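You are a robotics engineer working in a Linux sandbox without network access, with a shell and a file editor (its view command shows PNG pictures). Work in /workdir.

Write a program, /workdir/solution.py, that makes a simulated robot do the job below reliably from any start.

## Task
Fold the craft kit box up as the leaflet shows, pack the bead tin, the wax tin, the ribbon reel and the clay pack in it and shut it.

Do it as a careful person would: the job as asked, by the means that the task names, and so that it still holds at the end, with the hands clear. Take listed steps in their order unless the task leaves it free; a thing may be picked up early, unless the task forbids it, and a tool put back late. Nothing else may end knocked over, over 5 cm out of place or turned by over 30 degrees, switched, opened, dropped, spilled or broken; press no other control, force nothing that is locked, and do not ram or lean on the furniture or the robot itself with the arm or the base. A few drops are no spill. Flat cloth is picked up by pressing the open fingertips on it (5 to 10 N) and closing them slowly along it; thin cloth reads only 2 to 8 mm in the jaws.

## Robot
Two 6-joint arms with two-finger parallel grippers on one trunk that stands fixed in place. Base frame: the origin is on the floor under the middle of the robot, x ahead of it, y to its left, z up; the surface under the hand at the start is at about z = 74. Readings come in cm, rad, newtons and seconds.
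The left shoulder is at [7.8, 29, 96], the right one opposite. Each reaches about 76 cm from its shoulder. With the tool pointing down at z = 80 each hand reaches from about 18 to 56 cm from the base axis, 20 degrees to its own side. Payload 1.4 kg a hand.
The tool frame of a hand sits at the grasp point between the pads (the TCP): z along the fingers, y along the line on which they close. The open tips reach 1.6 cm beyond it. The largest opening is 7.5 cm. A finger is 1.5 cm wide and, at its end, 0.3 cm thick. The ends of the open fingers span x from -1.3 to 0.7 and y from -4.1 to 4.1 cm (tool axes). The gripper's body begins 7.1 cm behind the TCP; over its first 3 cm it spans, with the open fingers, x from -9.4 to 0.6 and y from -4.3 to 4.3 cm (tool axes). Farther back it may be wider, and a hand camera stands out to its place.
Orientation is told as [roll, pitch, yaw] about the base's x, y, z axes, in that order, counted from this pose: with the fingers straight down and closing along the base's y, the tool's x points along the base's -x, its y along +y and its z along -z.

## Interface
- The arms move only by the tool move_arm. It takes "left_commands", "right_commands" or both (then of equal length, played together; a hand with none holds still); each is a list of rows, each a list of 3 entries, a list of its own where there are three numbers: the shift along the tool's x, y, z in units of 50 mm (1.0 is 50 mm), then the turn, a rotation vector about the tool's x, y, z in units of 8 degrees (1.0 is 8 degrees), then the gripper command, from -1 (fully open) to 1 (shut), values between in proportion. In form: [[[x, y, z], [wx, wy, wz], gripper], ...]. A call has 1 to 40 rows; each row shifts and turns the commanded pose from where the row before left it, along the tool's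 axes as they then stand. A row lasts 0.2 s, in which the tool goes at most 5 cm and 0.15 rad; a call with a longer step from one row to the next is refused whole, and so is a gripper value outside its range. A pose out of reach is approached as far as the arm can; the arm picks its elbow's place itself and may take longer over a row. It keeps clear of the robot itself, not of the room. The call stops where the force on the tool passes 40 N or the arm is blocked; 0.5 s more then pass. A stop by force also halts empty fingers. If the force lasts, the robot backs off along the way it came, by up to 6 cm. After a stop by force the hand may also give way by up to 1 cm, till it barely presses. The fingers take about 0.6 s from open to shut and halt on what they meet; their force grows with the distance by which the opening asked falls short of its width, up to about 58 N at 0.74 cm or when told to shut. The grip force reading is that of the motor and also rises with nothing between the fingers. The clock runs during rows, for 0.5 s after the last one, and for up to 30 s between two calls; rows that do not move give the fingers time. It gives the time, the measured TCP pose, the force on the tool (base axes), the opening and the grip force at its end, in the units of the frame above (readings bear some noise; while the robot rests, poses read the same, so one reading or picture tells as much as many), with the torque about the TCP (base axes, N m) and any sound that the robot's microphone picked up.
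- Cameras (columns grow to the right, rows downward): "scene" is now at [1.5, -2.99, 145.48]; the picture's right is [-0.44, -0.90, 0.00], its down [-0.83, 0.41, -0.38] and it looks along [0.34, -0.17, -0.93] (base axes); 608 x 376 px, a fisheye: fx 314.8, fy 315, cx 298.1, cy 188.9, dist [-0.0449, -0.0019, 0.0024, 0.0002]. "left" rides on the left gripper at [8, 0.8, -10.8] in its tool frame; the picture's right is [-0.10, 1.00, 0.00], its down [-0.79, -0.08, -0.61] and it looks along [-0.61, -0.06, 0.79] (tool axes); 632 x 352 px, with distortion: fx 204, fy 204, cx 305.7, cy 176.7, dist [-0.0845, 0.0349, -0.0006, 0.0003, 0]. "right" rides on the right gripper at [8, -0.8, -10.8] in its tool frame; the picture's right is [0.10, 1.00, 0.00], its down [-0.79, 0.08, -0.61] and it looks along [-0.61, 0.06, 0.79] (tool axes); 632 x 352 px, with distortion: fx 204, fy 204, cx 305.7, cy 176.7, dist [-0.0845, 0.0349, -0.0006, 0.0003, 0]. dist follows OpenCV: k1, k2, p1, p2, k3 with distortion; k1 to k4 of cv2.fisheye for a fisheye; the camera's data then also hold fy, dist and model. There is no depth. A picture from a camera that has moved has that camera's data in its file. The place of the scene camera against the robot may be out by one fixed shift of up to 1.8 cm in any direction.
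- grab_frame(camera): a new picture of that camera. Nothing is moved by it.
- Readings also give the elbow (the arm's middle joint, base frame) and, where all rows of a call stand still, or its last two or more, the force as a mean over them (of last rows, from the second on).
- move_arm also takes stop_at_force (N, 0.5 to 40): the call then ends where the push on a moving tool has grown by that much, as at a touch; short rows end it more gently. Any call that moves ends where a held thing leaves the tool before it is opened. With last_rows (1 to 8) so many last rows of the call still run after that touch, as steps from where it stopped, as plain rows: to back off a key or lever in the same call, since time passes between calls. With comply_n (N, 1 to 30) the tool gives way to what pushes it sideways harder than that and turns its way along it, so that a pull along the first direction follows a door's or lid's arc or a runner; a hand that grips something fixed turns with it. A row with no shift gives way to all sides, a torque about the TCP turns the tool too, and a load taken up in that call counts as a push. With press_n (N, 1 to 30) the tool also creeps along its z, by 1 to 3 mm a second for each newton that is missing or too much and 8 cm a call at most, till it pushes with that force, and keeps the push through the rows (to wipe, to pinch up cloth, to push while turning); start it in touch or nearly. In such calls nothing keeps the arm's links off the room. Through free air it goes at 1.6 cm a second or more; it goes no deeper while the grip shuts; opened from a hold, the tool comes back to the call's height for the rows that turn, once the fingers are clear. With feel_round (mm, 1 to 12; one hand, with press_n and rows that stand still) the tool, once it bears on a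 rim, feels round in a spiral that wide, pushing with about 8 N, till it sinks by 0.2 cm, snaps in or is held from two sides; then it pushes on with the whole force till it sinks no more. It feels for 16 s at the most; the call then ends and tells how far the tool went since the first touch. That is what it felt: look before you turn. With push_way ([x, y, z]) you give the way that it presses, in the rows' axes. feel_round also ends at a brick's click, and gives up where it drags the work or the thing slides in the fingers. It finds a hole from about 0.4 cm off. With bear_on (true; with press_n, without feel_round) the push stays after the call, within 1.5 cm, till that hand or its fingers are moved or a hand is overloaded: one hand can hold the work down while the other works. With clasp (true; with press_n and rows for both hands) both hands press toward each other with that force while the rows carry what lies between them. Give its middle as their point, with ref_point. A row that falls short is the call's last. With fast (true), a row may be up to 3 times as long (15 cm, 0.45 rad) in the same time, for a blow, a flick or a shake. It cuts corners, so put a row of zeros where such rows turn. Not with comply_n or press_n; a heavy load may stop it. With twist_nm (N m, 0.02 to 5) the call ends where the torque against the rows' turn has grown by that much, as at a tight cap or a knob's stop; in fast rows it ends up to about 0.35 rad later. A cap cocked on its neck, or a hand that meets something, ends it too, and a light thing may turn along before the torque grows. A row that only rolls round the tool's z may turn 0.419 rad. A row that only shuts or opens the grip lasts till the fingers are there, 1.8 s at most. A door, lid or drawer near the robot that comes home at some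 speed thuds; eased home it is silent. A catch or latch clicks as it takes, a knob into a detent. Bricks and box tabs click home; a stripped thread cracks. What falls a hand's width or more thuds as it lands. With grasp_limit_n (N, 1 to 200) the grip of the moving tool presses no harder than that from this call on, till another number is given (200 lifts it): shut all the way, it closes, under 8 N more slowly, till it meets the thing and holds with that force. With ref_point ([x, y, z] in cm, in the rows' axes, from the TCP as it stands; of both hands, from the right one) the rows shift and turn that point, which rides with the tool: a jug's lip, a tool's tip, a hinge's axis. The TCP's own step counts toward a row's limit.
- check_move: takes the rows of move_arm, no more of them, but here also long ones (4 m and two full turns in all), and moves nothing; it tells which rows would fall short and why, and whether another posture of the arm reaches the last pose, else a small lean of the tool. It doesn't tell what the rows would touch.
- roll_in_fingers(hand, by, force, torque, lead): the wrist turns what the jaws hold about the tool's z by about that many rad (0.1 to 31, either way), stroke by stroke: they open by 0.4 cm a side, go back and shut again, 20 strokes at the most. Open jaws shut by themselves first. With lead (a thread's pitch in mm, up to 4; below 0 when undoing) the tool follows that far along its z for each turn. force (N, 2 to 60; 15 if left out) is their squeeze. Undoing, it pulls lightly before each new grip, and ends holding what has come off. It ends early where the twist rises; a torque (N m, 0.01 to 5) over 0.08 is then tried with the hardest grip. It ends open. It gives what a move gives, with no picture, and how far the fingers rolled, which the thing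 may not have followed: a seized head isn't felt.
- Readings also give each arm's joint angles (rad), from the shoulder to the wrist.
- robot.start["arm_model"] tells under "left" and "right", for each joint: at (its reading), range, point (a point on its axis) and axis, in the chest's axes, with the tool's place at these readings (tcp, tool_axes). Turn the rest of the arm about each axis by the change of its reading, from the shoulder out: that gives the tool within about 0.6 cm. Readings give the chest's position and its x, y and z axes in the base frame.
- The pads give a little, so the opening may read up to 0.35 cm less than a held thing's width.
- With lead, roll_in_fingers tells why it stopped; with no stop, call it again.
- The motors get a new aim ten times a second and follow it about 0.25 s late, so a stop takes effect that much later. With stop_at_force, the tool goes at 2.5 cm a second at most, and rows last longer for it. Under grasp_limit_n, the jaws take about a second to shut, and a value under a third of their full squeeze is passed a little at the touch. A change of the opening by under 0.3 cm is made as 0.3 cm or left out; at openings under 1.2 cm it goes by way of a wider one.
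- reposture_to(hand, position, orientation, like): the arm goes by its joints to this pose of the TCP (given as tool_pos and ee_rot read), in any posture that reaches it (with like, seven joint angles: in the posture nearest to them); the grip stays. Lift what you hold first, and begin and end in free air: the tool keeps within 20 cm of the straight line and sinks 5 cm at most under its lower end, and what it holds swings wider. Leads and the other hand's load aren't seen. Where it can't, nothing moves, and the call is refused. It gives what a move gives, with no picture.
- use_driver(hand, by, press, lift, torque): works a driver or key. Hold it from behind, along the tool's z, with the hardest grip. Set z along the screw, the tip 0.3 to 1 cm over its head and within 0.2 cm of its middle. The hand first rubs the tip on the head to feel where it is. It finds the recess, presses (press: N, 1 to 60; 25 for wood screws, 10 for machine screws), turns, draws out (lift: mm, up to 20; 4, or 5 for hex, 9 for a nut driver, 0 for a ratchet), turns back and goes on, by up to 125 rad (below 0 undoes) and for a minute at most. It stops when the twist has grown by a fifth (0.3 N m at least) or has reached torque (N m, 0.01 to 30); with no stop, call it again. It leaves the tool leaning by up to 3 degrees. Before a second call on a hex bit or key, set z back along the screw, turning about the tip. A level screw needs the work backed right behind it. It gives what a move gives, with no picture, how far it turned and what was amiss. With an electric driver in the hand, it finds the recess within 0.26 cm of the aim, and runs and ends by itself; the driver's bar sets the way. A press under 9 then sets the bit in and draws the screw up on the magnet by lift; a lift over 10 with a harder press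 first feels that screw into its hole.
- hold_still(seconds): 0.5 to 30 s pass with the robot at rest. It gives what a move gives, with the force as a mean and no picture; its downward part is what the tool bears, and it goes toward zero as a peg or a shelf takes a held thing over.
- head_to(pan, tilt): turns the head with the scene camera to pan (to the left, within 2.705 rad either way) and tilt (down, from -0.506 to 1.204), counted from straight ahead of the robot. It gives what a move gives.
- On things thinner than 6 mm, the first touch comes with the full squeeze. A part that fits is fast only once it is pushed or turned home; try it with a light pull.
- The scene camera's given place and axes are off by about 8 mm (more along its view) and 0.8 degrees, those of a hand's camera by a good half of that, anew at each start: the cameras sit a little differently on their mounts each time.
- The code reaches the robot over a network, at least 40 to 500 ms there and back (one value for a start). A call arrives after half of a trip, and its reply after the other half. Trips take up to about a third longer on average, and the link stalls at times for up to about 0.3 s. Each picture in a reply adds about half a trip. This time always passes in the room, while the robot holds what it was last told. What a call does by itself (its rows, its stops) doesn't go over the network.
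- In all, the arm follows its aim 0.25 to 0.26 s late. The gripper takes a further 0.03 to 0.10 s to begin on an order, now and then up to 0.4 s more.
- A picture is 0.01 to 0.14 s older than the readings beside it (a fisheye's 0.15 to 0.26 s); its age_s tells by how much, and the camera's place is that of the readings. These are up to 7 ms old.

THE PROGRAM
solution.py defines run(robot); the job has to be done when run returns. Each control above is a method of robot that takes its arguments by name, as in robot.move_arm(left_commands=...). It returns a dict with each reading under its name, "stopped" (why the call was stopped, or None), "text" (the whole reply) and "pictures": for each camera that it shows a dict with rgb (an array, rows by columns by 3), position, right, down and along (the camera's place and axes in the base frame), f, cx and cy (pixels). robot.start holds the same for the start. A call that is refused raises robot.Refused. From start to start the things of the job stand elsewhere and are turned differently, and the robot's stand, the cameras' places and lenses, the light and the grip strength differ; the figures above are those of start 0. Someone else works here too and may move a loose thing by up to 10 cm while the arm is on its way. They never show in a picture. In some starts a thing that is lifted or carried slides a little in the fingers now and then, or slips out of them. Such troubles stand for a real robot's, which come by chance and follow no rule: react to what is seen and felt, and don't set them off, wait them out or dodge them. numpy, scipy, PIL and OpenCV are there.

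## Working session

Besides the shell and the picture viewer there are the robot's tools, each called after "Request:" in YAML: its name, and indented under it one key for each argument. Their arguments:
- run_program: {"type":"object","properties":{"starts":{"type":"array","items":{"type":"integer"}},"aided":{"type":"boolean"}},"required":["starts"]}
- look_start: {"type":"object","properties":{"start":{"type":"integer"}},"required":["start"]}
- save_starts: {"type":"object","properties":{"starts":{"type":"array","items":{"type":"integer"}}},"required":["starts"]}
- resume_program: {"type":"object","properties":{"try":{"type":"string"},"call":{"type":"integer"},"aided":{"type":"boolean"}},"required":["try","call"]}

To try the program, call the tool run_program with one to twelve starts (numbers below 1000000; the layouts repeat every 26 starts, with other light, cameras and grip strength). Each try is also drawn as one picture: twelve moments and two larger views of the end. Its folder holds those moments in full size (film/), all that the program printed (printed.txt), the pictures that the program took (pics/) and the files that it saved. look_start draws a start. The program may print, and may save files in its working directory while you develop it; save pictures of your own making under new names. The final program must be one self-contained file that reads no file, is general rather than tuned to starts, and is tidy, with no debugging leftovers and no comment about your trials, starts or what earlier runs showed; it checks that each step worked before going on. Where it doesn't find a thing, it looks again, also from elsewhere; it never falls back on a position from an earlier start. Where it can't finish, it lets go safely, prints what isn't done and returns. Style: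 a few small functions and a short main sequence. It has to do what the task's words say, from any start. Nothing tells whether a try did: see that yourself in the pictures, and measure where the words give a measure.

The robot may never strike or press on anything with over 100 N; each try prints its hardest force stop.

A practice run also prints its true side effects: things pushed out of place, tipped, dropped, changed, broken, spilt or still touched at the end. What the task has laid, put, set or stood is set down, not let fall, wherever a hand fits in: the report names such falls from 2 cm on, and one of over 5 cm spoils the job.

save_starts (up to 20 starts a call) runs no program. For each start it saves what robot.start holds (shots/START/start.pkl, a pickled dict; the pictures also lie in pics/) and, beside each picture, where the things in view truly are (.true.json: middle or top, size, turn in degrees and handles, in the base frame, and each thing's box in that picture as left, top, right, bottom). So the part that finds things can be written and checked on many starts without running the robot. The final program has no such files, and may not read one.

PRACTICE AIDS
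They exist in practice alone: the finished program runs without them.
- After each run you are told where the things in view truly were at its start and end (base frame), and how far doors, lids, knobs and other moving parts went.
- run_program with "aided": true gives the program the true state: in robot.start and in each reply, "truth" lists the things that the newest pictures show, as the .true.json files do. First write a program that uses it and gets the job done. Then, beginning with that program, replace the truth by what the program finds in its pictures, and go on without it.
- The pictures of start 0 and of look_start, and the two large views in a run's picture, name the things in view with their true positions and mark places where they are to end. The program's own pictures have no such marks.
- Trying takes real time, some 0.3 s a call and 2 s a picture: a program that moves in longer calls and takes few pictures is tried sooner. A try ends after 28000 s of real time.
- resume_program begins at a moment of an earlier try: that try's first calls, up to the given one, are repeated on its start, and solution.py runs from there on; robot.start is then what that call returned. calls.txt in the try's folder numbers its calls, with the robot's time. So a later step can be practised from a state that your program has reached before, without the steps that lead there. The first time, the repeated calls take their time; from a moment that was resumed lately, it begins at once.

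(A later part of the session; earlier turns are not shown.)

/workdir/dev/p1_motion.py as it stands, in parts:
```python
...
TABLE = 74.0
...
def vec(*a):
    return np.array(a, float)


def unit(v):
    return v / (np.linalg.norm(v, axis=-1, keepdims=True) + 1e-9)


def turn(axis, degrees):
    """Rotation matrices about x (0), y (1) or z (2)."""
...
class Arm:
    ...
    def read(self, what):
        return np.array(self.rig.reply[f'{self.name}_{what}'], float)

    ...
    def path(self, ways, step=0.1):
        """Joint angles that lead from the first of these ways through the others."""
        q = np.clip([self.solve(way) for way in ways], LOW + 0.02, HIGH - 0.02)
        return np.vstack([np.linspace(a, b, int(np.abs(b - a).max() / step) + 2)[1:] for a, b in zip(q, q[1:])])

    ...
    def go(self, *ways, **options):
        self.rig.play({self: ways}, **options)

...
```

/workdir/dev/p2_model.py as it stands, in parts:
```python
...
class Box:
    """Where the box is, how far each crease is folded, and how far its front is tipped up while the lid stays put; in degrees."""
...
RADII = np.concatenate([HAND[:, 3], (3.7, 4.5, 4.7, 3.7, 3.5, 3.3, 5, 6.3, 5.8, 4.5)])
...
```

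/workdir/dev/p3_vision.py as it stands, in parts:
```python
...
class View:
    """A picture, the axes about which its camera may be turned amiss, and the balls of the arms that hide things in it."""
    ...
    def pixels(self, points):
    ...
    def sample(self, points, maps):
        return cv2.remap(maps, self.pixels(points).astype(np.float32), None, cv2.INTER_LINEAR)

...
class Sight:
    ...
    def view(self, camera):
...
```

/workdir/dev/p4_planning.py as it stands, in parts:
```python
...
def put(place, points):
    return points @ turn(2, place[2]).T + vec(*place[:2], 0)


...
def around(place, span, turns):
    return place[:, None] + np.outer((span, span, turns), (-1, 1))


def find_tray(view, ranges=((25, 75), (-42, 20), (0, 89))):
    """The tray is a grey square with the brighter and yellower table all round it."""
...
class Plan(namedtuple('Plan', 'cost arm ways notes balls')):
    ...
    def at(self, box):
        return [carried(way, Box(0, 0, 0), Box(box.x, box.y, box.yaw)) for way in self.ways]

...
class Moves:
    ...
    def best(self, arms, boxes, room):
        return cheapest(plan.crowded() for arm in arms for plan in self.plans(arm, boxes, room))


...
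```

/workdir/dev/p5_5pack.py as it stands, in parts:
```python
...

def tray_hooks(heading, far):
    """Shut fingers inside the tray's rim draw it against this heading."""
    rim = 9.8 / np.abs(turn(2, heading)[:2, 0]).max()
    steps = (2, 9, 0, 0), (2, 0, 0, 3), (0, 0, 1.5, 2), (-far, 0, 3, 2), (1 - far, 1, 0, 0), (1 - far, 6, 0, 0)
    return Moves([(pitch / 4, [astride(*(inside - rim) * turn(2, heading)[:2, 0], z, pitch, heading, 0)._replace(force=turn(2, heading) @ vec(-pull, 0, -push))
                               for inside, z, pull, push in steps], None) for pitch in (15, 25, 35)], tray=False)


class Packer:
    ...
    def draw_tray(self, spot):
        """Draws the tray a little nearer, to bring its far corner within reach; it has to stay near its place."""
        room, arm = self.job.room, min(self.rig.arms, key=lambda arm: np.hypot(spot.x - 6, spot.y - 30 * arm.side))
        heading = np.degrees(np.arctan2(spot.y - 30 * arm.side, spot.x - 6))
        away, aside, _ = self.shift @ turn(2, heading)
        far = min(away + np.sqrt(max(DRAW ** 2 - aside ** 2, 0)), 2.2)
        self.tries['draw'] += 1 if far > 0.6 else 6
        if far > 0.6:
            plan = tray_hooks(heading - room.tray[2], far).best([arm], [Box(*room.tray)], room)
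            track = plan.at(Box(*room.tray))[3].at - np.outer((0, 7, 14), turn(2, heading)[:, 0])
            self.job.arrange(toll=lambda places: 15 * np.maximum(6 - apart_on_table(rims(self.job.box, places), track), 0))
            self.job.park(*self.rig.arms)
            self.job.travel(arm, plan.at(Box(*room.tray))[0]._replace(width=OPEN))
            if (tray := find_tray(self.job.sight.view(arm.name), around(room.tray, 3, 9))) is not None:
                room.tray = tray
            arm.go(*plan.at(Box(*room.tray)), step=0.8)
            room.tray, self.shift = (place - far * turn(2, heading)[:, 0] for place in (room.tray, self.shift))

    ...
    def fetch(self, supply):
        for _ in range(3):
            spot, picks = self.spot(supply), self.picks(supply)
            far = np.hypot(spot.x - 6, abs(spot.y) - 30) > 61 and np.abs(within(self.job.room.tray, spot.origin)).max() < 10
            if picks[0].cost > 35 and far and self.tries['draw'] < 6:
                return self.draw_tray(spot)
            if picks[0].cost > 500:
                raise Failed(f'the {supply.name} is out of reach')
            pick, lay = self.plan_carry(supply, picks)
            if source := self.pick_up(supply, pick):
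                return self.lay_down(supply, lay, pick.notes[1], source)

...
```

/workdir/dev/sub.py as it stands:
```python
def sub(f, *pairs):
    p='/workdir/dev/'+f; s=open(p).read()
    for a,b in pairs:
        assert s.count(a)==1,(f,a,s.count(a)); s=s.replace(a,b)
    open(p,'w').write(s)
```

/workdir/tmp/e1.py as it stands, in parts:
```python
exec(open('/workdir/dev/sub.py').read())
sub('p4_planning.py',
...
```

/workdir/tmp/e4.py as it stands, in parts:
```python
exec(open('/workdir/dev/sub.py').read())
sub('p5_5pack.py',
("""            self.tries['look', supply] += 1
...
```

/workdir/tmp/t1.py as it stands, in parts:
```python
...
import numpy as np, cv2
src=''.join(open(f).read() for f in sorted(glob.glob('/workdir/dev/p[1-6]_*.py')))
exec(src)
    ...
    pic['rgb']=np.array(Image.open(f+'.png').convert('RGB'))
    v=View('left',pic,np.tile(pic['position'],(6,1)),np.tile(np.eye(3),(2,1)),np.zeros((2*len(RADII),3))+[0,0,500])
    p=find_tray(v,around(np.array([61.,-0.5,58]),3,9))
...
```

View /workdir/tmp/m.png

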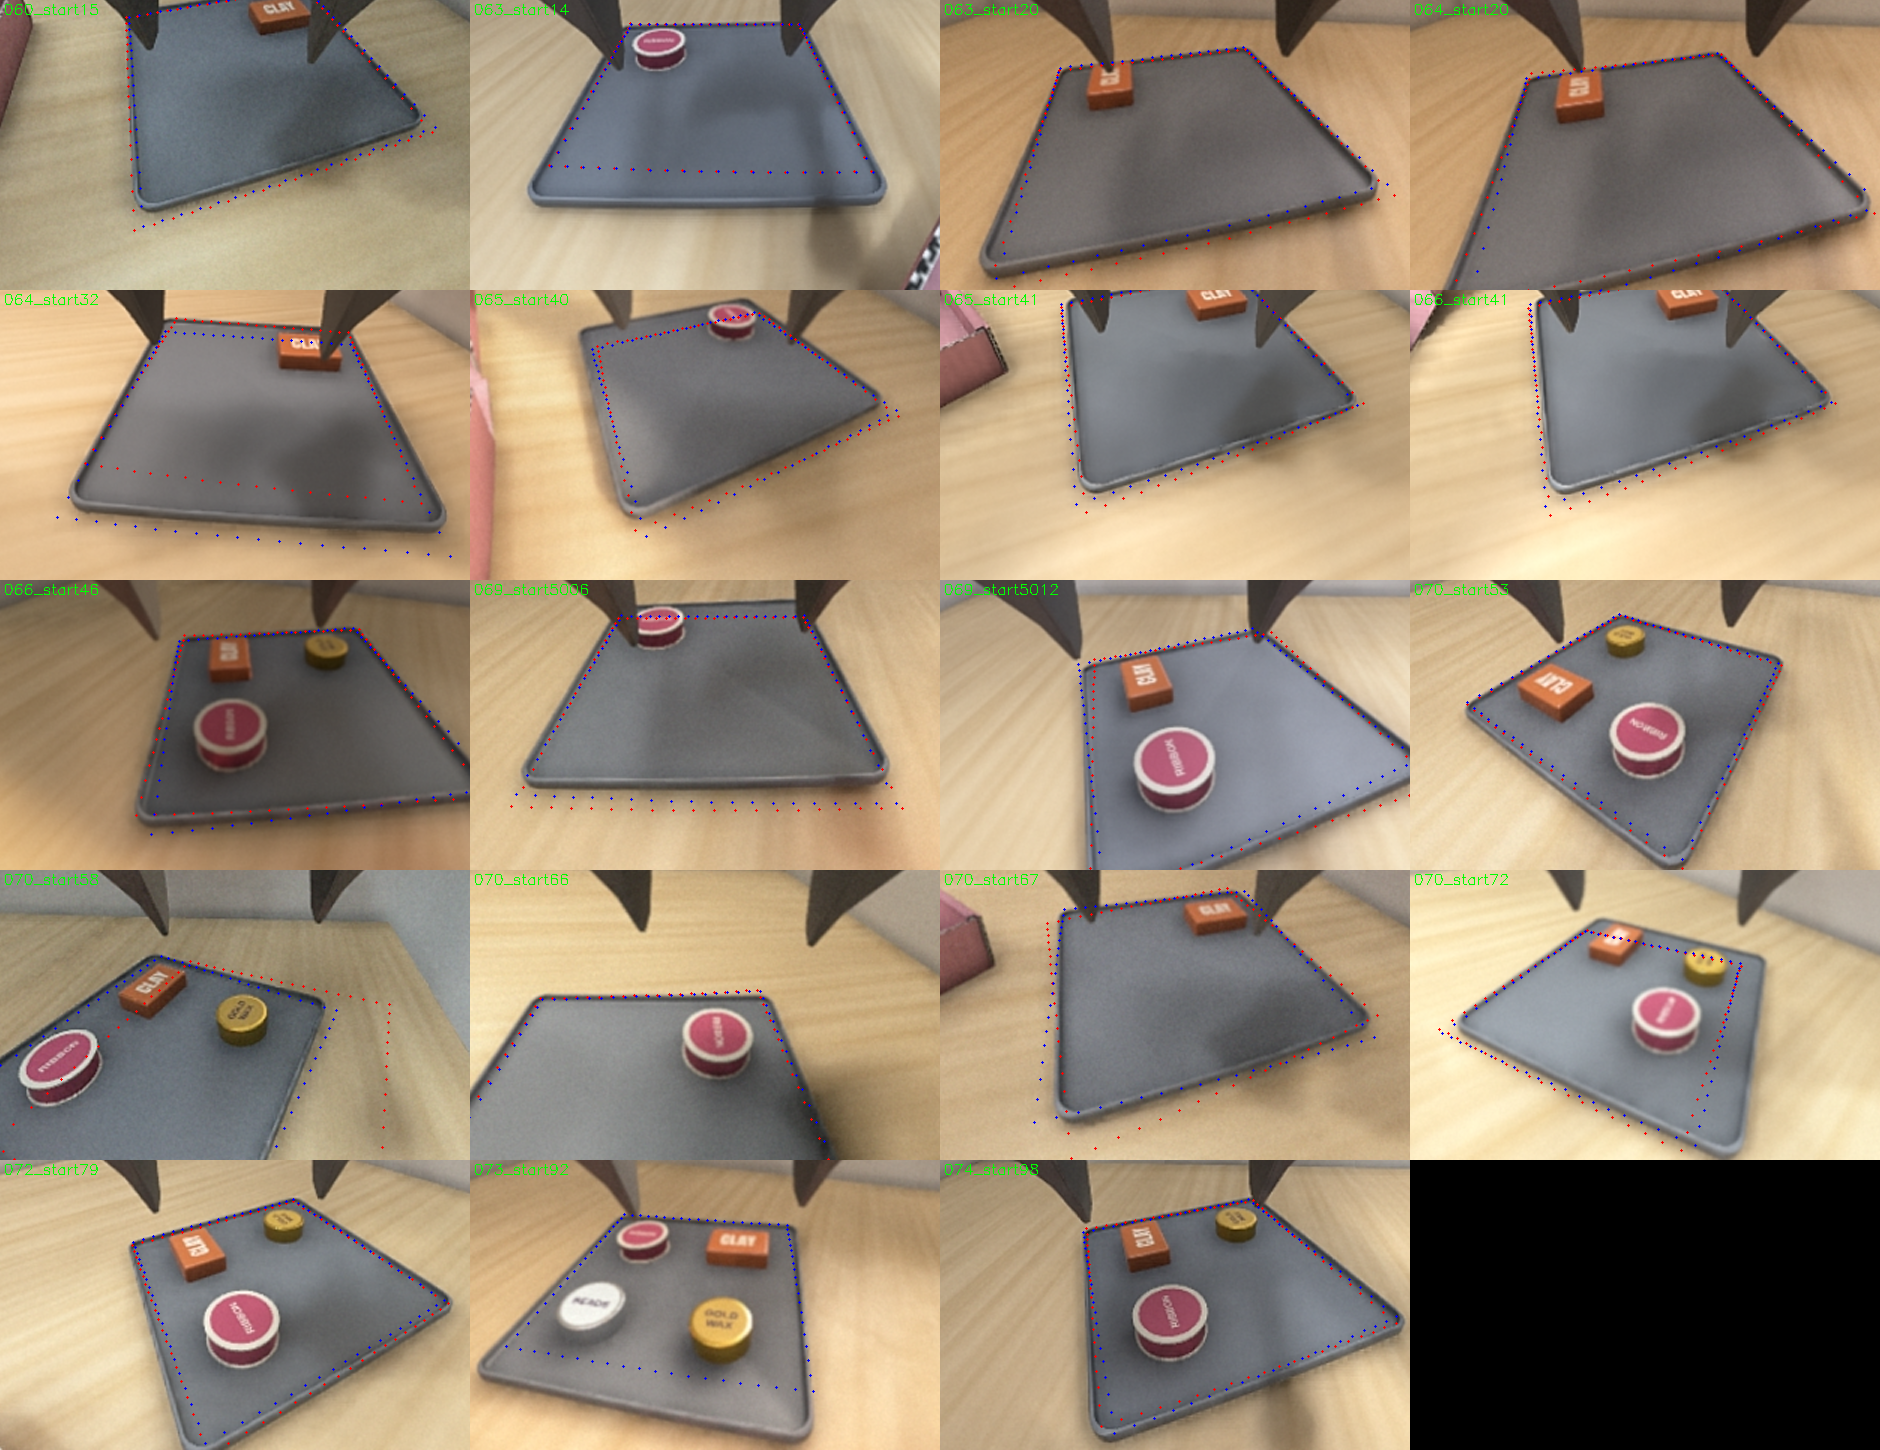

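```bash
cd /workdir; cp -r dev dev_tmp_bak 2>/dev/null; mkdir -p dev/bak074; cp dev/p[1-6]_*.py dev/bak074/; rm -rf dev_tmp_bak; python3 - <<'EOF'
exec(open('/workdir/dev/sub.py').read())
sub('p5_5pack.py',
('''def tray_hooks(heading, far):
    """Shut fingers inside the tray's rim draw it against this heading."""
    rim = 9.8 / np.abs(turn(2, heading)[:2, 0]).max()
    steps = (2, 9, 0, 0), (2, 0, 0, 3), (0, 0, 1.5, 2), (-far, 0, 3, 2), (1 - far, 1, 0, 0), (1 - far, 6, 0, 0)
''','''def rim_beyond(view, tray, heading):
    """How much farther along this heading than was thought the yellow table gives way to the grey tray."""
    reach = np.arange(-4, 3.5, 0.1)
    near = -10.4 / np.abs(turn(2, heading - tray[2])[:2, 0]).max()
    points = put((*tray[:2], heading), np.array(list(product(near + reach, (-0.5, 0, 0.5), [TABLE + 0.3])))).reshape(-1, 3, 3)
    hue = np.log(view.sample(points, view.rgb) + 25).mean(1) @ (1, 0, -1)
    grey, yellow = np.percentile(hue, (10, 90))
    return reach[np.cumsum(hue - (grey + yellow) / 2).argmax()] * (yellow - grey > 0.1)


def tray_hooks(heading, far, weight):
    """Shut fingers inside the tray's rim draw it against this heading, bearing on it with this weight."""
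    rim = 9.8 / np.abs(turn(2, heading)[:2, 0]).max()
    steps = (2, 9, 0, 0), (2, 0, 0, 3), (0, 0, 1.5, weight), (-far, 0, 3, weight), (1 - far, 1, 0, 0), (1 - far, 6, 0, 0)
'''),
('''        self.tries['draw'] += 1 if far > 0.6 else 6
        if far > 0.6:
            plan = tray_hooks(heading - room.tray[2], far).best([arm], [Box(*room.tray)], room)
''','''        in_vain = max(self.tries['draw'] + away / 1.2, 0)
        self.tries['draw'] += 1 if far > 0.6 else 7
        if far > 0.6:
            plan = tray_hooks(heading - room.tray[2], far + 0.3 * in_vain, 2.5 + 0.6 * in_vain).best([arm], [Box(*room.tray)], room)
'''),
('''            if (tray := find_tray(self.job.sight.view(arm.name), around(room.tray, 3, 9))) is not None:
                room.tray = tray
            arm.go(*plan.at(Box(*room.tray)), step=0.8)
''','''            beyond = rim_beyond(self.job.sight.view(arm.name), room.tray, heading) * turn(2, heading)[:, 0]
            arm.go(*plan.at(Box(*room.tray + beyond)), step=0.8)
'''),
("self.tries['draw'] < 6:","self.tries['draw'] < 7:"))
EOF
cat > tmp/t2.py <<'EOF'
import json,sys,glob,re,os
import numpy as np, cv2
src=''.join(open(f).read() for f in sorted(glob.glob('/workdir/dev/p[1-6]_*.py')))
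exec(src)
from PIL import Image
tiles=[]
for log in sorted(glob.glob('runs/0[67]*/log.txt')):
    run=os.path.dirname(log)
    draws=re.findall(r' draw c(\d+) .* true ([-\d.]+),([-\d.]+),74.5 y(\d+)',open(log).read())
    if not draws: continue
    true=np.array(draws[0][1:],float); true[2]%=90
    for f in sorted(glob.glob(run+'/pics/*_left.json')+glob.glob(run+'/pics/*_right.json')):
        pic=json.load(open(f)); p=np.array(pic['position']); a=np.array(pic['along'])
        d=true[:2]-p[:2]
        if not(14<np.linalg.norm(d)<25 and 88<p[2]<97 and unit(d)@unit(a[:2])>0.97 and -0.8<a[2]<-0.3) or int(os.path.basename(f).split('_')[0])<int(draws[0][0])+20: continue
        pic={k:(np.array(v) if isinstance(v,list) else v) for k,v in pic.items()}
        pic['rgb']=np.array(Image.open(f[:-5]+'.png').convert('RGB'))
        v=View('left',pic,np.tile(pic['position'],(6,1)),np.tile(np.eye(3),(2,1)),np.zeros((2*len(RADII),3))+[0,0,500])
        img=cv2.resize(pic['rgb'],None,fx=1.5,fy=1.5,interpolation=cv2.INTER_CUBIC)
        h=np.degrees(np.arctan2(a[1],a[0])); w=turn(2,h)[:,0]; out=[]
        for e,col in ((-1.5,(255,0,0)),(0,(0,255,0)),(1.5,(0,0,255))):
            t=true+e*w+0.7*e*turn(2,h)[:,1]
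            b=rim_beyond(v,t,h); out.append(round(b,1))
            P=vec(*t[:2],TABLE+0.3)+w*(b-10.4/np.abs(turn(2,h-t[2])[:2,0]).max())
            cv2.circle(img,tuple(((v.pixels(P)+.5)*1.5).astype(int)),2,col,-1)
        print(f,out)
        t=img[0:290,230:700][::-1,::-1].copy(); cv2.putText(t,run[5:],(3,14),0,.5,(0,255,0)); tiles.append(t); break
while len(tiles)%4: tiles.append(tiles[0]*0)
Image.fromarray(np.vstack([np.hstack(tiles[i:i+4]) for i in range(0,len(tiles),4)])).save('tmp/m.png')
EOF
python3 tmp/t2.py
```

```text
runs/060_start15/pics/659_right.json [np.float64(3.3), np.float64(1.5), np.float64(-0.3)]
runs/063_start14/pics/610_left.json [np.float64(1.5), np.float64(0.0), np.float64(-1.4)]
runs/063_start20/pics/531_left.json [np.float64(0.0), np.float64(-4.0), np.float64(-4.0)]
runs/064_start20/pics/519_left.json [np.float64(0.0), np.float64(-4.0), np.float64(0.0)]
runs/064_start32/pics/532_right.json [np.float64(-4.0), np.float64(-4.0), np.float64(0.6)]
runs/065_start40/pics/613_right.json [np.float64(0.0), np.float64(-4.0), np.float64(-4.0)]
runs/065_start41/pics/623_right.json [np.float64(-4.0), np.float64(3.4), np.float64(2.5)]
runs/066_start41/pics/560_right.json [np.float64(-4.0), np.float64(3.4), np.float64(2.9)]
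runs/066_start46/pics/541_left.json [np.float64(-4.0), np.float64(1.5), np.float64(-0.2)]
runs/069_start5006/pics/534_left.json [np.float64(-4.0), np.float64(-4.0), np.float64(2.2)]
runs/069_start5012/pics/526_left.json [np.float64(-4.0), np.float64(-4.0), np.float64(0.4)]
runs/070_start53/pics/521_right.json [np.float64(-4.0), np.float64(2.5), np.float64(1.0)]
runs/070_start58/pics/557_right.json [np.float64(-0.0), np.float64(-4.0), np.float64(-4.0)]
runs/070_start66/pics/590_right.json [np.float64(-0.0), np.float64(-0.0), np.float64(-0.0)]
runs/070_start67/pics/892_right.json [np.float64(-4.0), np.float64(-4.0), np.float64(1.0)]
runs/070_start72/pics/504_left.json [np.float64(-4.0), np.float64(-4.0), np.float64(-4.0)]
runs/072_start79/pics/661_right.json [np.float64(-4.0), np.float64(-4.0), np.float64(2.6)]
runs/073_start92/pics/581_right.json [np.float64(2.3), np.float64(0.9), np.float64(-0.5)]
runs/074_start98/pics/577_left.json [np.float64(-4.0), np.float64(1.3), np.float64(-0.4)]
```

View /workdir/tmp/m.png

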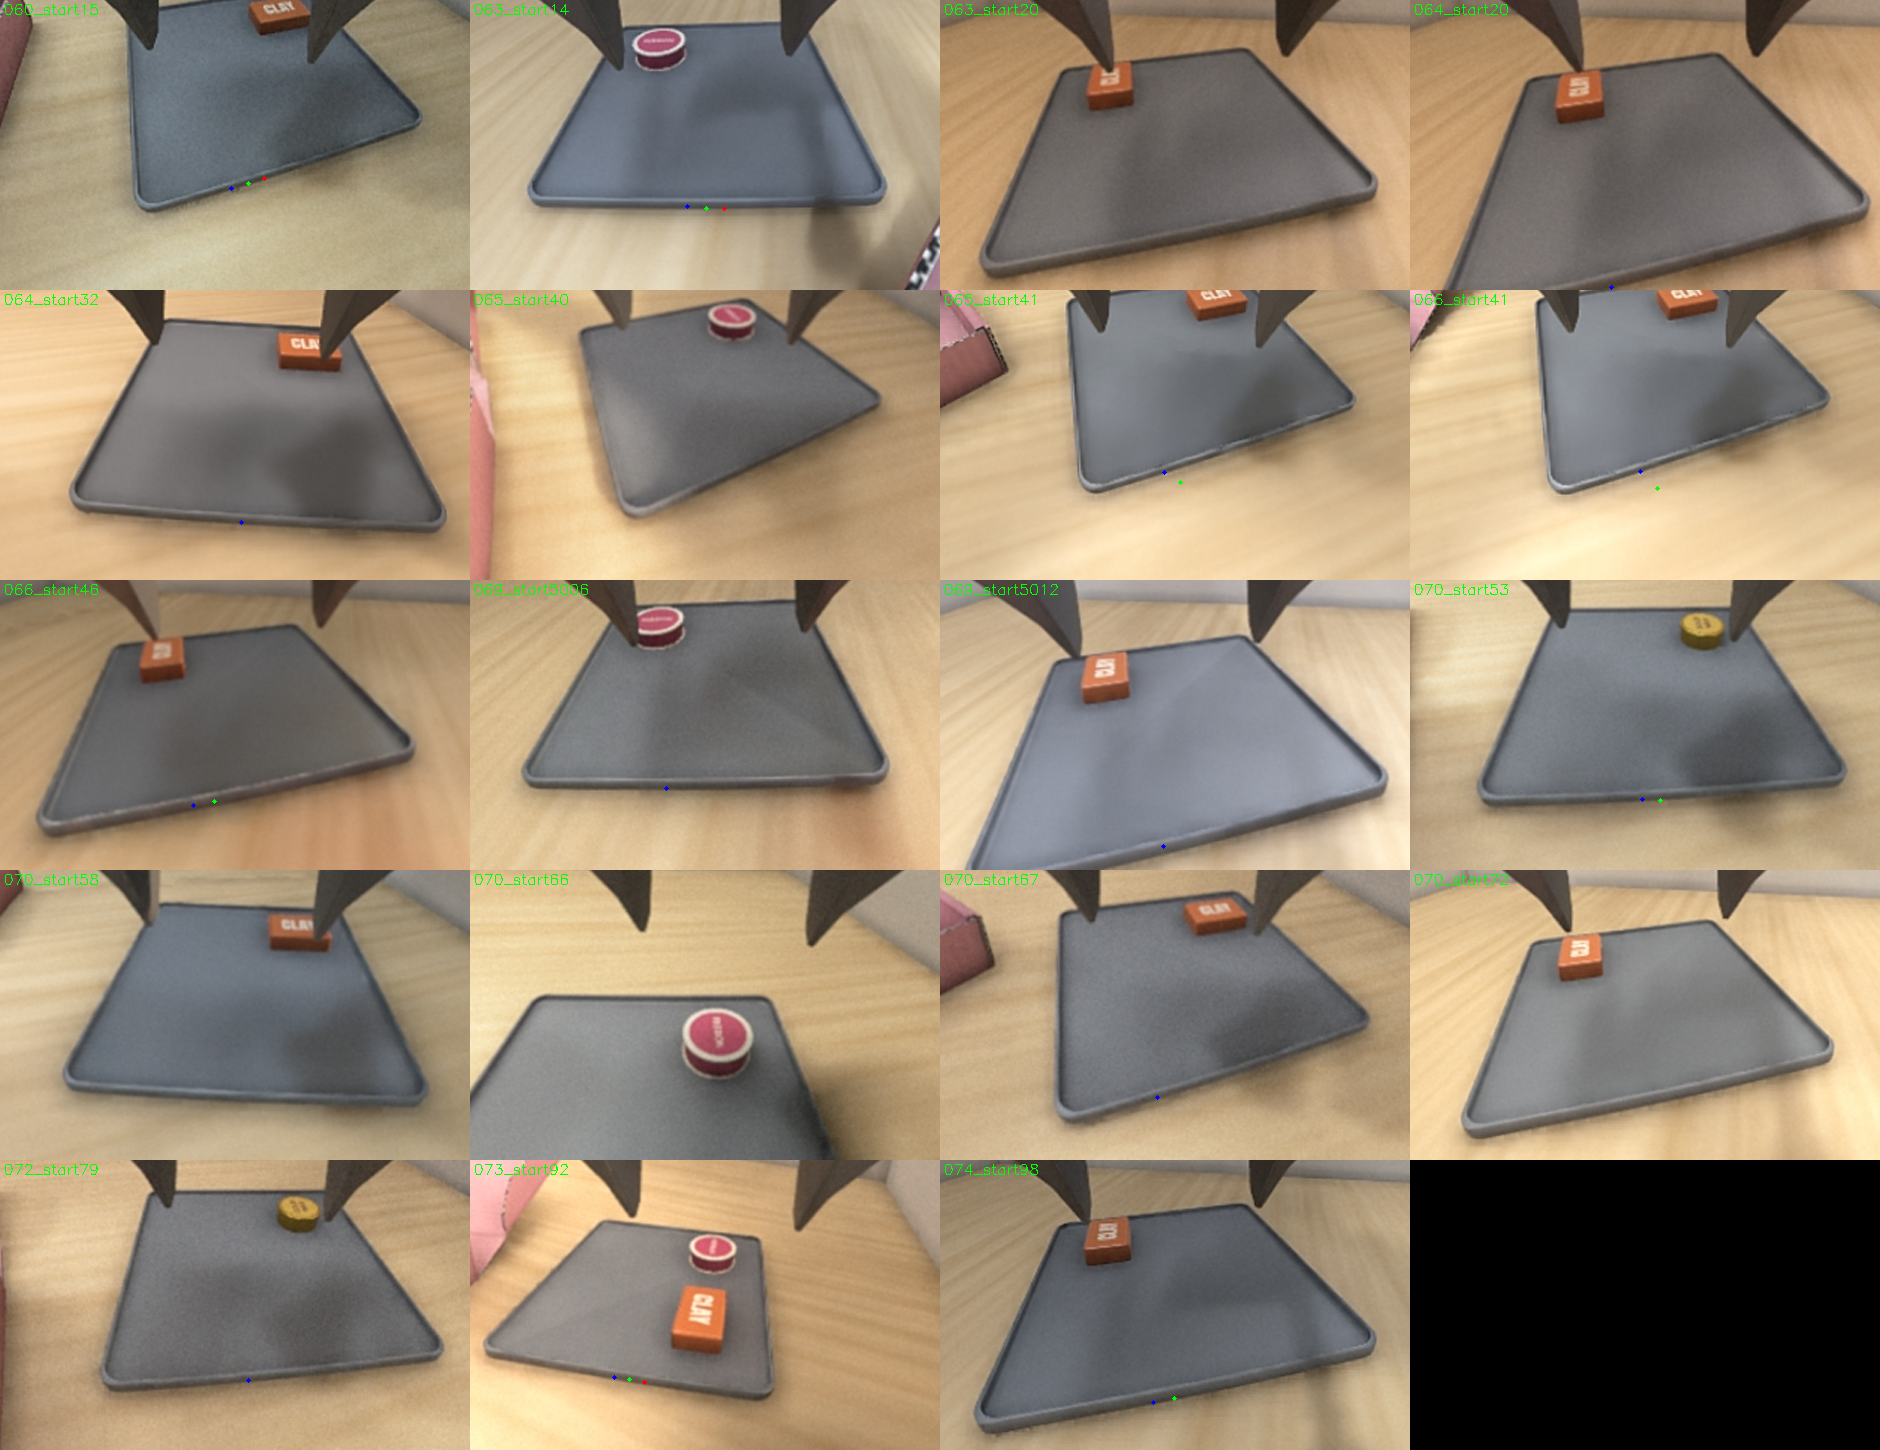

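```bash
cd /workdir; python3 - <<'EOF'
exec(open('/workdir/dev/sub.py').read())
sub('p5_5pack.py',
('''    reach = np.arange(-4, 3.5, 0.1)
''','''    reach = np.arange(-4, 4.5, 0.1)
'''),
('''    hue = np.log(view.sample(points, view.rgb) + 25).mean(1) @ (1, 0, -1)
    grey, yellow = np.percentile(hue, (10, 90))
    return reach[np.cumsum(hue - (grey + yellow) / 2).argmax()] * (yellow - grey > 0.1)
''','''    hue = np.log(view.sample(points, view.rgb) + 25).mean(1) @ (1, 0, -1)
    drop = hue[:-6] - hue[6:]
    return reach[drop.argmax() + 3] * (drop.max() > 0.1)
'''),
("steps = (2, 9, 0, 0), (2, 0, 0, 3),","steps = (-1, 9, 0, 0), (2, 3, 0, 0), (2, 0, 0, 3),"),
("track = plan.at(Box(*room.tray))[3].at","track = plan.at(Box(*room.tray))[4].at"))
EOF
sed -i 's/t=true+e\*w+0.7/t=true+(e+1.5)*w+0.7/' tmp/t2.py; python3 tmp/t2.py | sed 's/np.float64//g'
```

```text
runs/060_start15/pics/659_right.json [(1.9), (0.1), (-1.7)]
runs/063_start14/pics/610_left.json [(0.0), (-1.4), (-2.9)]
runs/063_start20/pics/531_left.json [(3.7), (1.9), (0.3)]
runs/064_start20/pics/519_left.json [(2.1), (0.4), (-1.2)]
runs/064_start32/pics/532_right.json [(2.1), (0.6), (-0.9)]
runs/065_start40/pics/613_right.json [(0.0), (0.0), (2.8)]
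runs/065_start41/pics/623_right.json [(0.0), (2.9), (1.1)]
runs/066_start41/pics/560_right.json [(0.0), (3.4), (1.6)]
runs/066_start46/pics/541_left.json [(1.6), (0.0), (-1.7)]
runs/069_start5006/pics/534_left.json [(3.7), (2.3), (0.8)]
runs/069_start5012/pics/526_left.json [(2.1), (0.5), (-1.3)]
runs/070_start53/pics/521_right.json [(2.7), (1.1), (-0.5)]
runs/070_start58/pics/557_right.json [(0.0), (4.0), (2.5)]
runs/070_start66/pics/590_right.json [(-0.0), (0.0), (0.0)]
runs/070_start67/pics/892_right.json [(3.3), (1.4), (-0.5)]
runs/070_start72/pics/504_left.json [(3.8), (2.2), (0.5)]
runs/072_start79/pics/661_right.json [(4.1), (2.8), (1.2)]
runs/073_start92/pics/581_right.json [(0.8), (-0.5), (-1.8)]
runs/074_start98/pics/577_left.json [(1.5), (-0.1), (-1.9)]
```

View /workdir/tmp/m.png

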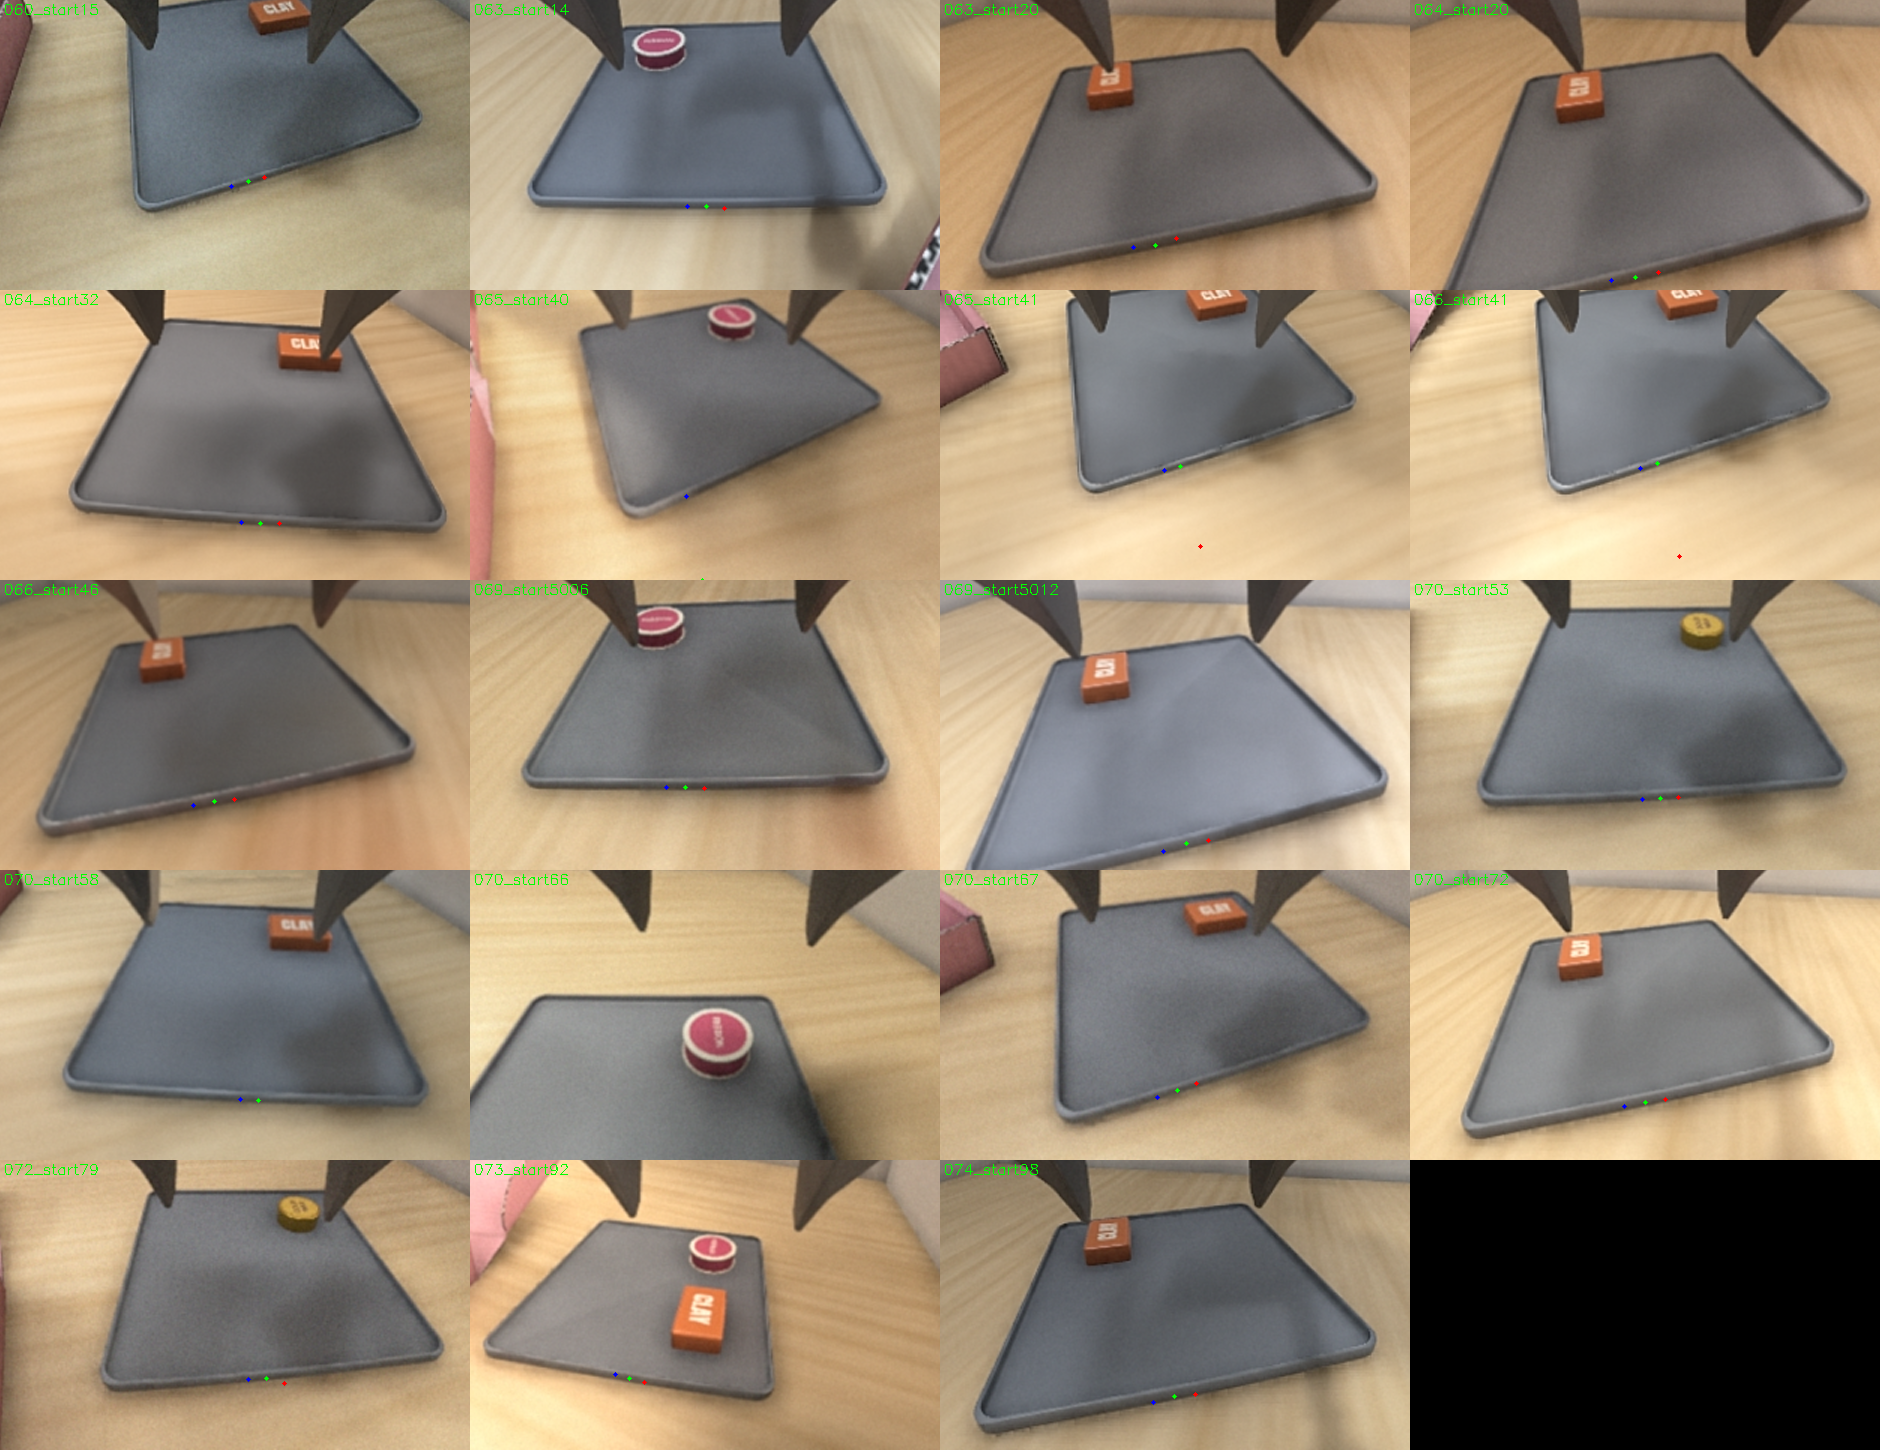

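```bash
cd /workdir; grep -n "find_tray" dev/mock.py; (time SEED=1 python3 dev/mock.py "job.sight.box=job.box.folded(**OPENBOX); pack_supplies(job)" 14) 2>&1 | tail -20 | cut -c1-250; cat dev/p[1-6]_*.py > tmp/final.py; python3 -m pyflakes tmp/final.py 2>&1 | head; python3 - <<'EOF'
import ast,re,collections
s=open('/workdir/tmp/final.py').read(); t=ast.parse(s)
names=collections.Counter(re.findall(r'[A-Za-z_]\w*',s))
for n in ast.walk(t):
    if isinstance(n,(ast.FunctionDef,ast.ClassDef)) and names[n.name]<2 and not n.name.startswith('__'): print('unused def',n.name)
    if isinstance(n,ast.Name) and isinstance(n.ctx,ast.Store) and names[n.id]<2: print('unused name',n.id,n.lineno)
    if isinstance(n,ast.FunctionDef):
        used={m.id for m in ast.walk(n) if isinstance(m,ast.Name) and isinstance(m.ctx,ast.Load)}
        for a in n.args.args:
            if a.arg not in used and a.arg!='self': print('unused arg',n.name,a.arg)
        for m in ast.walk(n):
            if isinstance(m,ast.Name) and isinstance(m.ctx,ast.Store) and m.id not in used and m.id!='_': print('unused local',n.name,m.id)
print(max(len(l) for l in s.splitlines()), len(s.splitlines()))
EOF
grep -n "#" tmp/final.py | cut -c1-200; grep -n "print\|open(" tmp/final.py
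```

```text
58:find_tray = lambda *a: None
  File "/workdir/dev/p5_5pack.py", line 312, in pack_supplies
    packer.fetch(min(packer.loose, key=lambda supply: packer.picks(supply)[0].cost - 4 * (supply.length - supply.width)))
    ~~~~~~~~~~~~^^^^^^^^^^^^^^^^^^^^^^^^^^^^^^^^^^^^^^^^^^^^^^^^^^^^^^^^^^^^^^^^^^^^^^^^^^^^^^^^^^^^^^^^^^^^^^^^^^^^^^^^^
  File "/workdir/dev/p5_5pack.py", line 279, in fetch
    return self.draw_tray(spot)
           ~~~~~~~~~~~~~~^^^^^^
  File "/workdir/dev/mock.py", line 65, in dt
    def dt(s, spot): s.job.notes.append('DRAW'); s.rig.robot.tag = 'draw'; _dt(s, spot)
                                                                           ~~~^^^^^^^^^
  File "/workdir/dev/p5_5pack.py", line 217, in draw_tray
    beyond = rim_beyond(self.job.sight.view(arm.name), room.tray, heading) * turn(2, heading)[:, 0]
             ~~~~~~~~~~^^^^^^^^^^^^^^^^^^^^^^^^^^^^^^^^^^^^^^^^^^^^^^^^^^^
  File "/workdir/dev/p5_5pack.py", line 115, in rim_beyond
    hue = np.log(view.sample(points, view.rgb) + 25).mean(1) @ (1, 0, -1)
                 ^^^^^^^^^^^
AttributeError: 'NoneType' object has no attribute 'sample'

real	0m7.159s
user	0m7.028s
sys	0m0.303s
python3.13: No module named pyflakes
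unused def run
160 2041
27:# A point of the tool (off) is to be at a place (at), turned as R, with this opening, pushing with this force.
43:# ---------------------------------------------------------------- the arms
281:# ---------------------------------------------------------------- the box
291:# The flat blank: u runs from the front to the lid, v to the left. Each panel: parent, point and axis of its crease, outline.
408:# Balls that fill the hand, in the tool's frame: x, y, z, radius, and the way that the ball goes as the jaws open.
436:# ---------------------------------------------------------------- seeing
716:# ---------------------------------------------------------------- the room and the planner
718:# How far each point of the box's rim may lie beyond the table's edge.
720:# The lower rim of a supply in the jaws, from their ends, and places round the box where it can be lifted over the wall.
1154:# ---------------------------------------------------------------- flaps: the sides, the lid's wings and its tuck
1156:# The middle of each flap's crease, the heading from there to its free edge, and its length.
1281:# ---------------------------------------------------------------- the ears
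1283:# Each ear with its side (1 left) and its end of the box (1 back).
1363:# ---------------------------------------------------------------- the front: wall, top and inner wall
1367:# The box's tilt, the three creases, where the finger bears on the inner wall, the share of the hand's lean, its opening, its push and lift.
1372:# The creases as they may come to rest.
1537:# ---------------------------------------------------------------- the back
1576:# ---------------------------------------------------------------- packing
1578:# A supply's colour beside the tray's grey (logs of red, green and blue), how far down its flank has that colour,
1579:# its length and width, and the grip that it bears.
1896:# ---------------------------------------------------------------- shutting the lid
1898:# The creases of the back and of the lid, how far from its crease the lid is pushed (beyond 14: by its edge), and how hard.
1901:# The creases of the lid and of the tuck, and the pushes on them: the tuck is bent, and then goes down behind the front wall.
1905:# The corners of the shut fingers at their end and a little behind it.
2039:        print(f'The job is not done: {trouble}; the steps after that were left out.')
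```

```bash
cd /workdir; sed -i 's/^find_tray = lambda \*a: None/find_tray = lambda *a: None\nrim_beyond = lambda *a: 0.5/' dev/mock.py; for l in 14 20; do (SEED=1 python3 dev/mock.py "job.sight.box=job.box.folded(**OPENBOX); pack_supplies(job)" $l 2>&1 | tail -6 | cut -c1-300) & done; wait; cat dev/p[1-6]_*.py > solution.py; python3 -m py_compile solution.py; python3 -c "
import importlib.util as u
s=u.spec_from_file_location('s','solution.py'); m=u.module_from_spec(s); s.loader.exec_module(m); print(m.run)"; cp solution.py dev/final_075.py
```

```text
14 (34,7,69) r0 w:r5/30 hi5/25^9 l0 b:l6/30 hi15/53^9 r9 c:r17/45 hi15/29^9 DRAW >l0(43,24,69)  DRAW  >l0(43,24,57) l16 r:l16/45 hi6/44^9 | c69 t187 p10 cpu8/0
20 (39,16,59) r0 b:r7/38 hi8/27^9 l0 r:l14/30 hi9/39^9 r2 w:r33/45 hi5/26^9 DRAW >l0(46,24,59)  DRAW  DRAW >l0(43,27,58) l35 c:l56/45 hi21/34^11 NUDGE c:l26/10 | c79 t202 p10 cpu8/0
<function run at 0x7f8bbccb2ca0>
```

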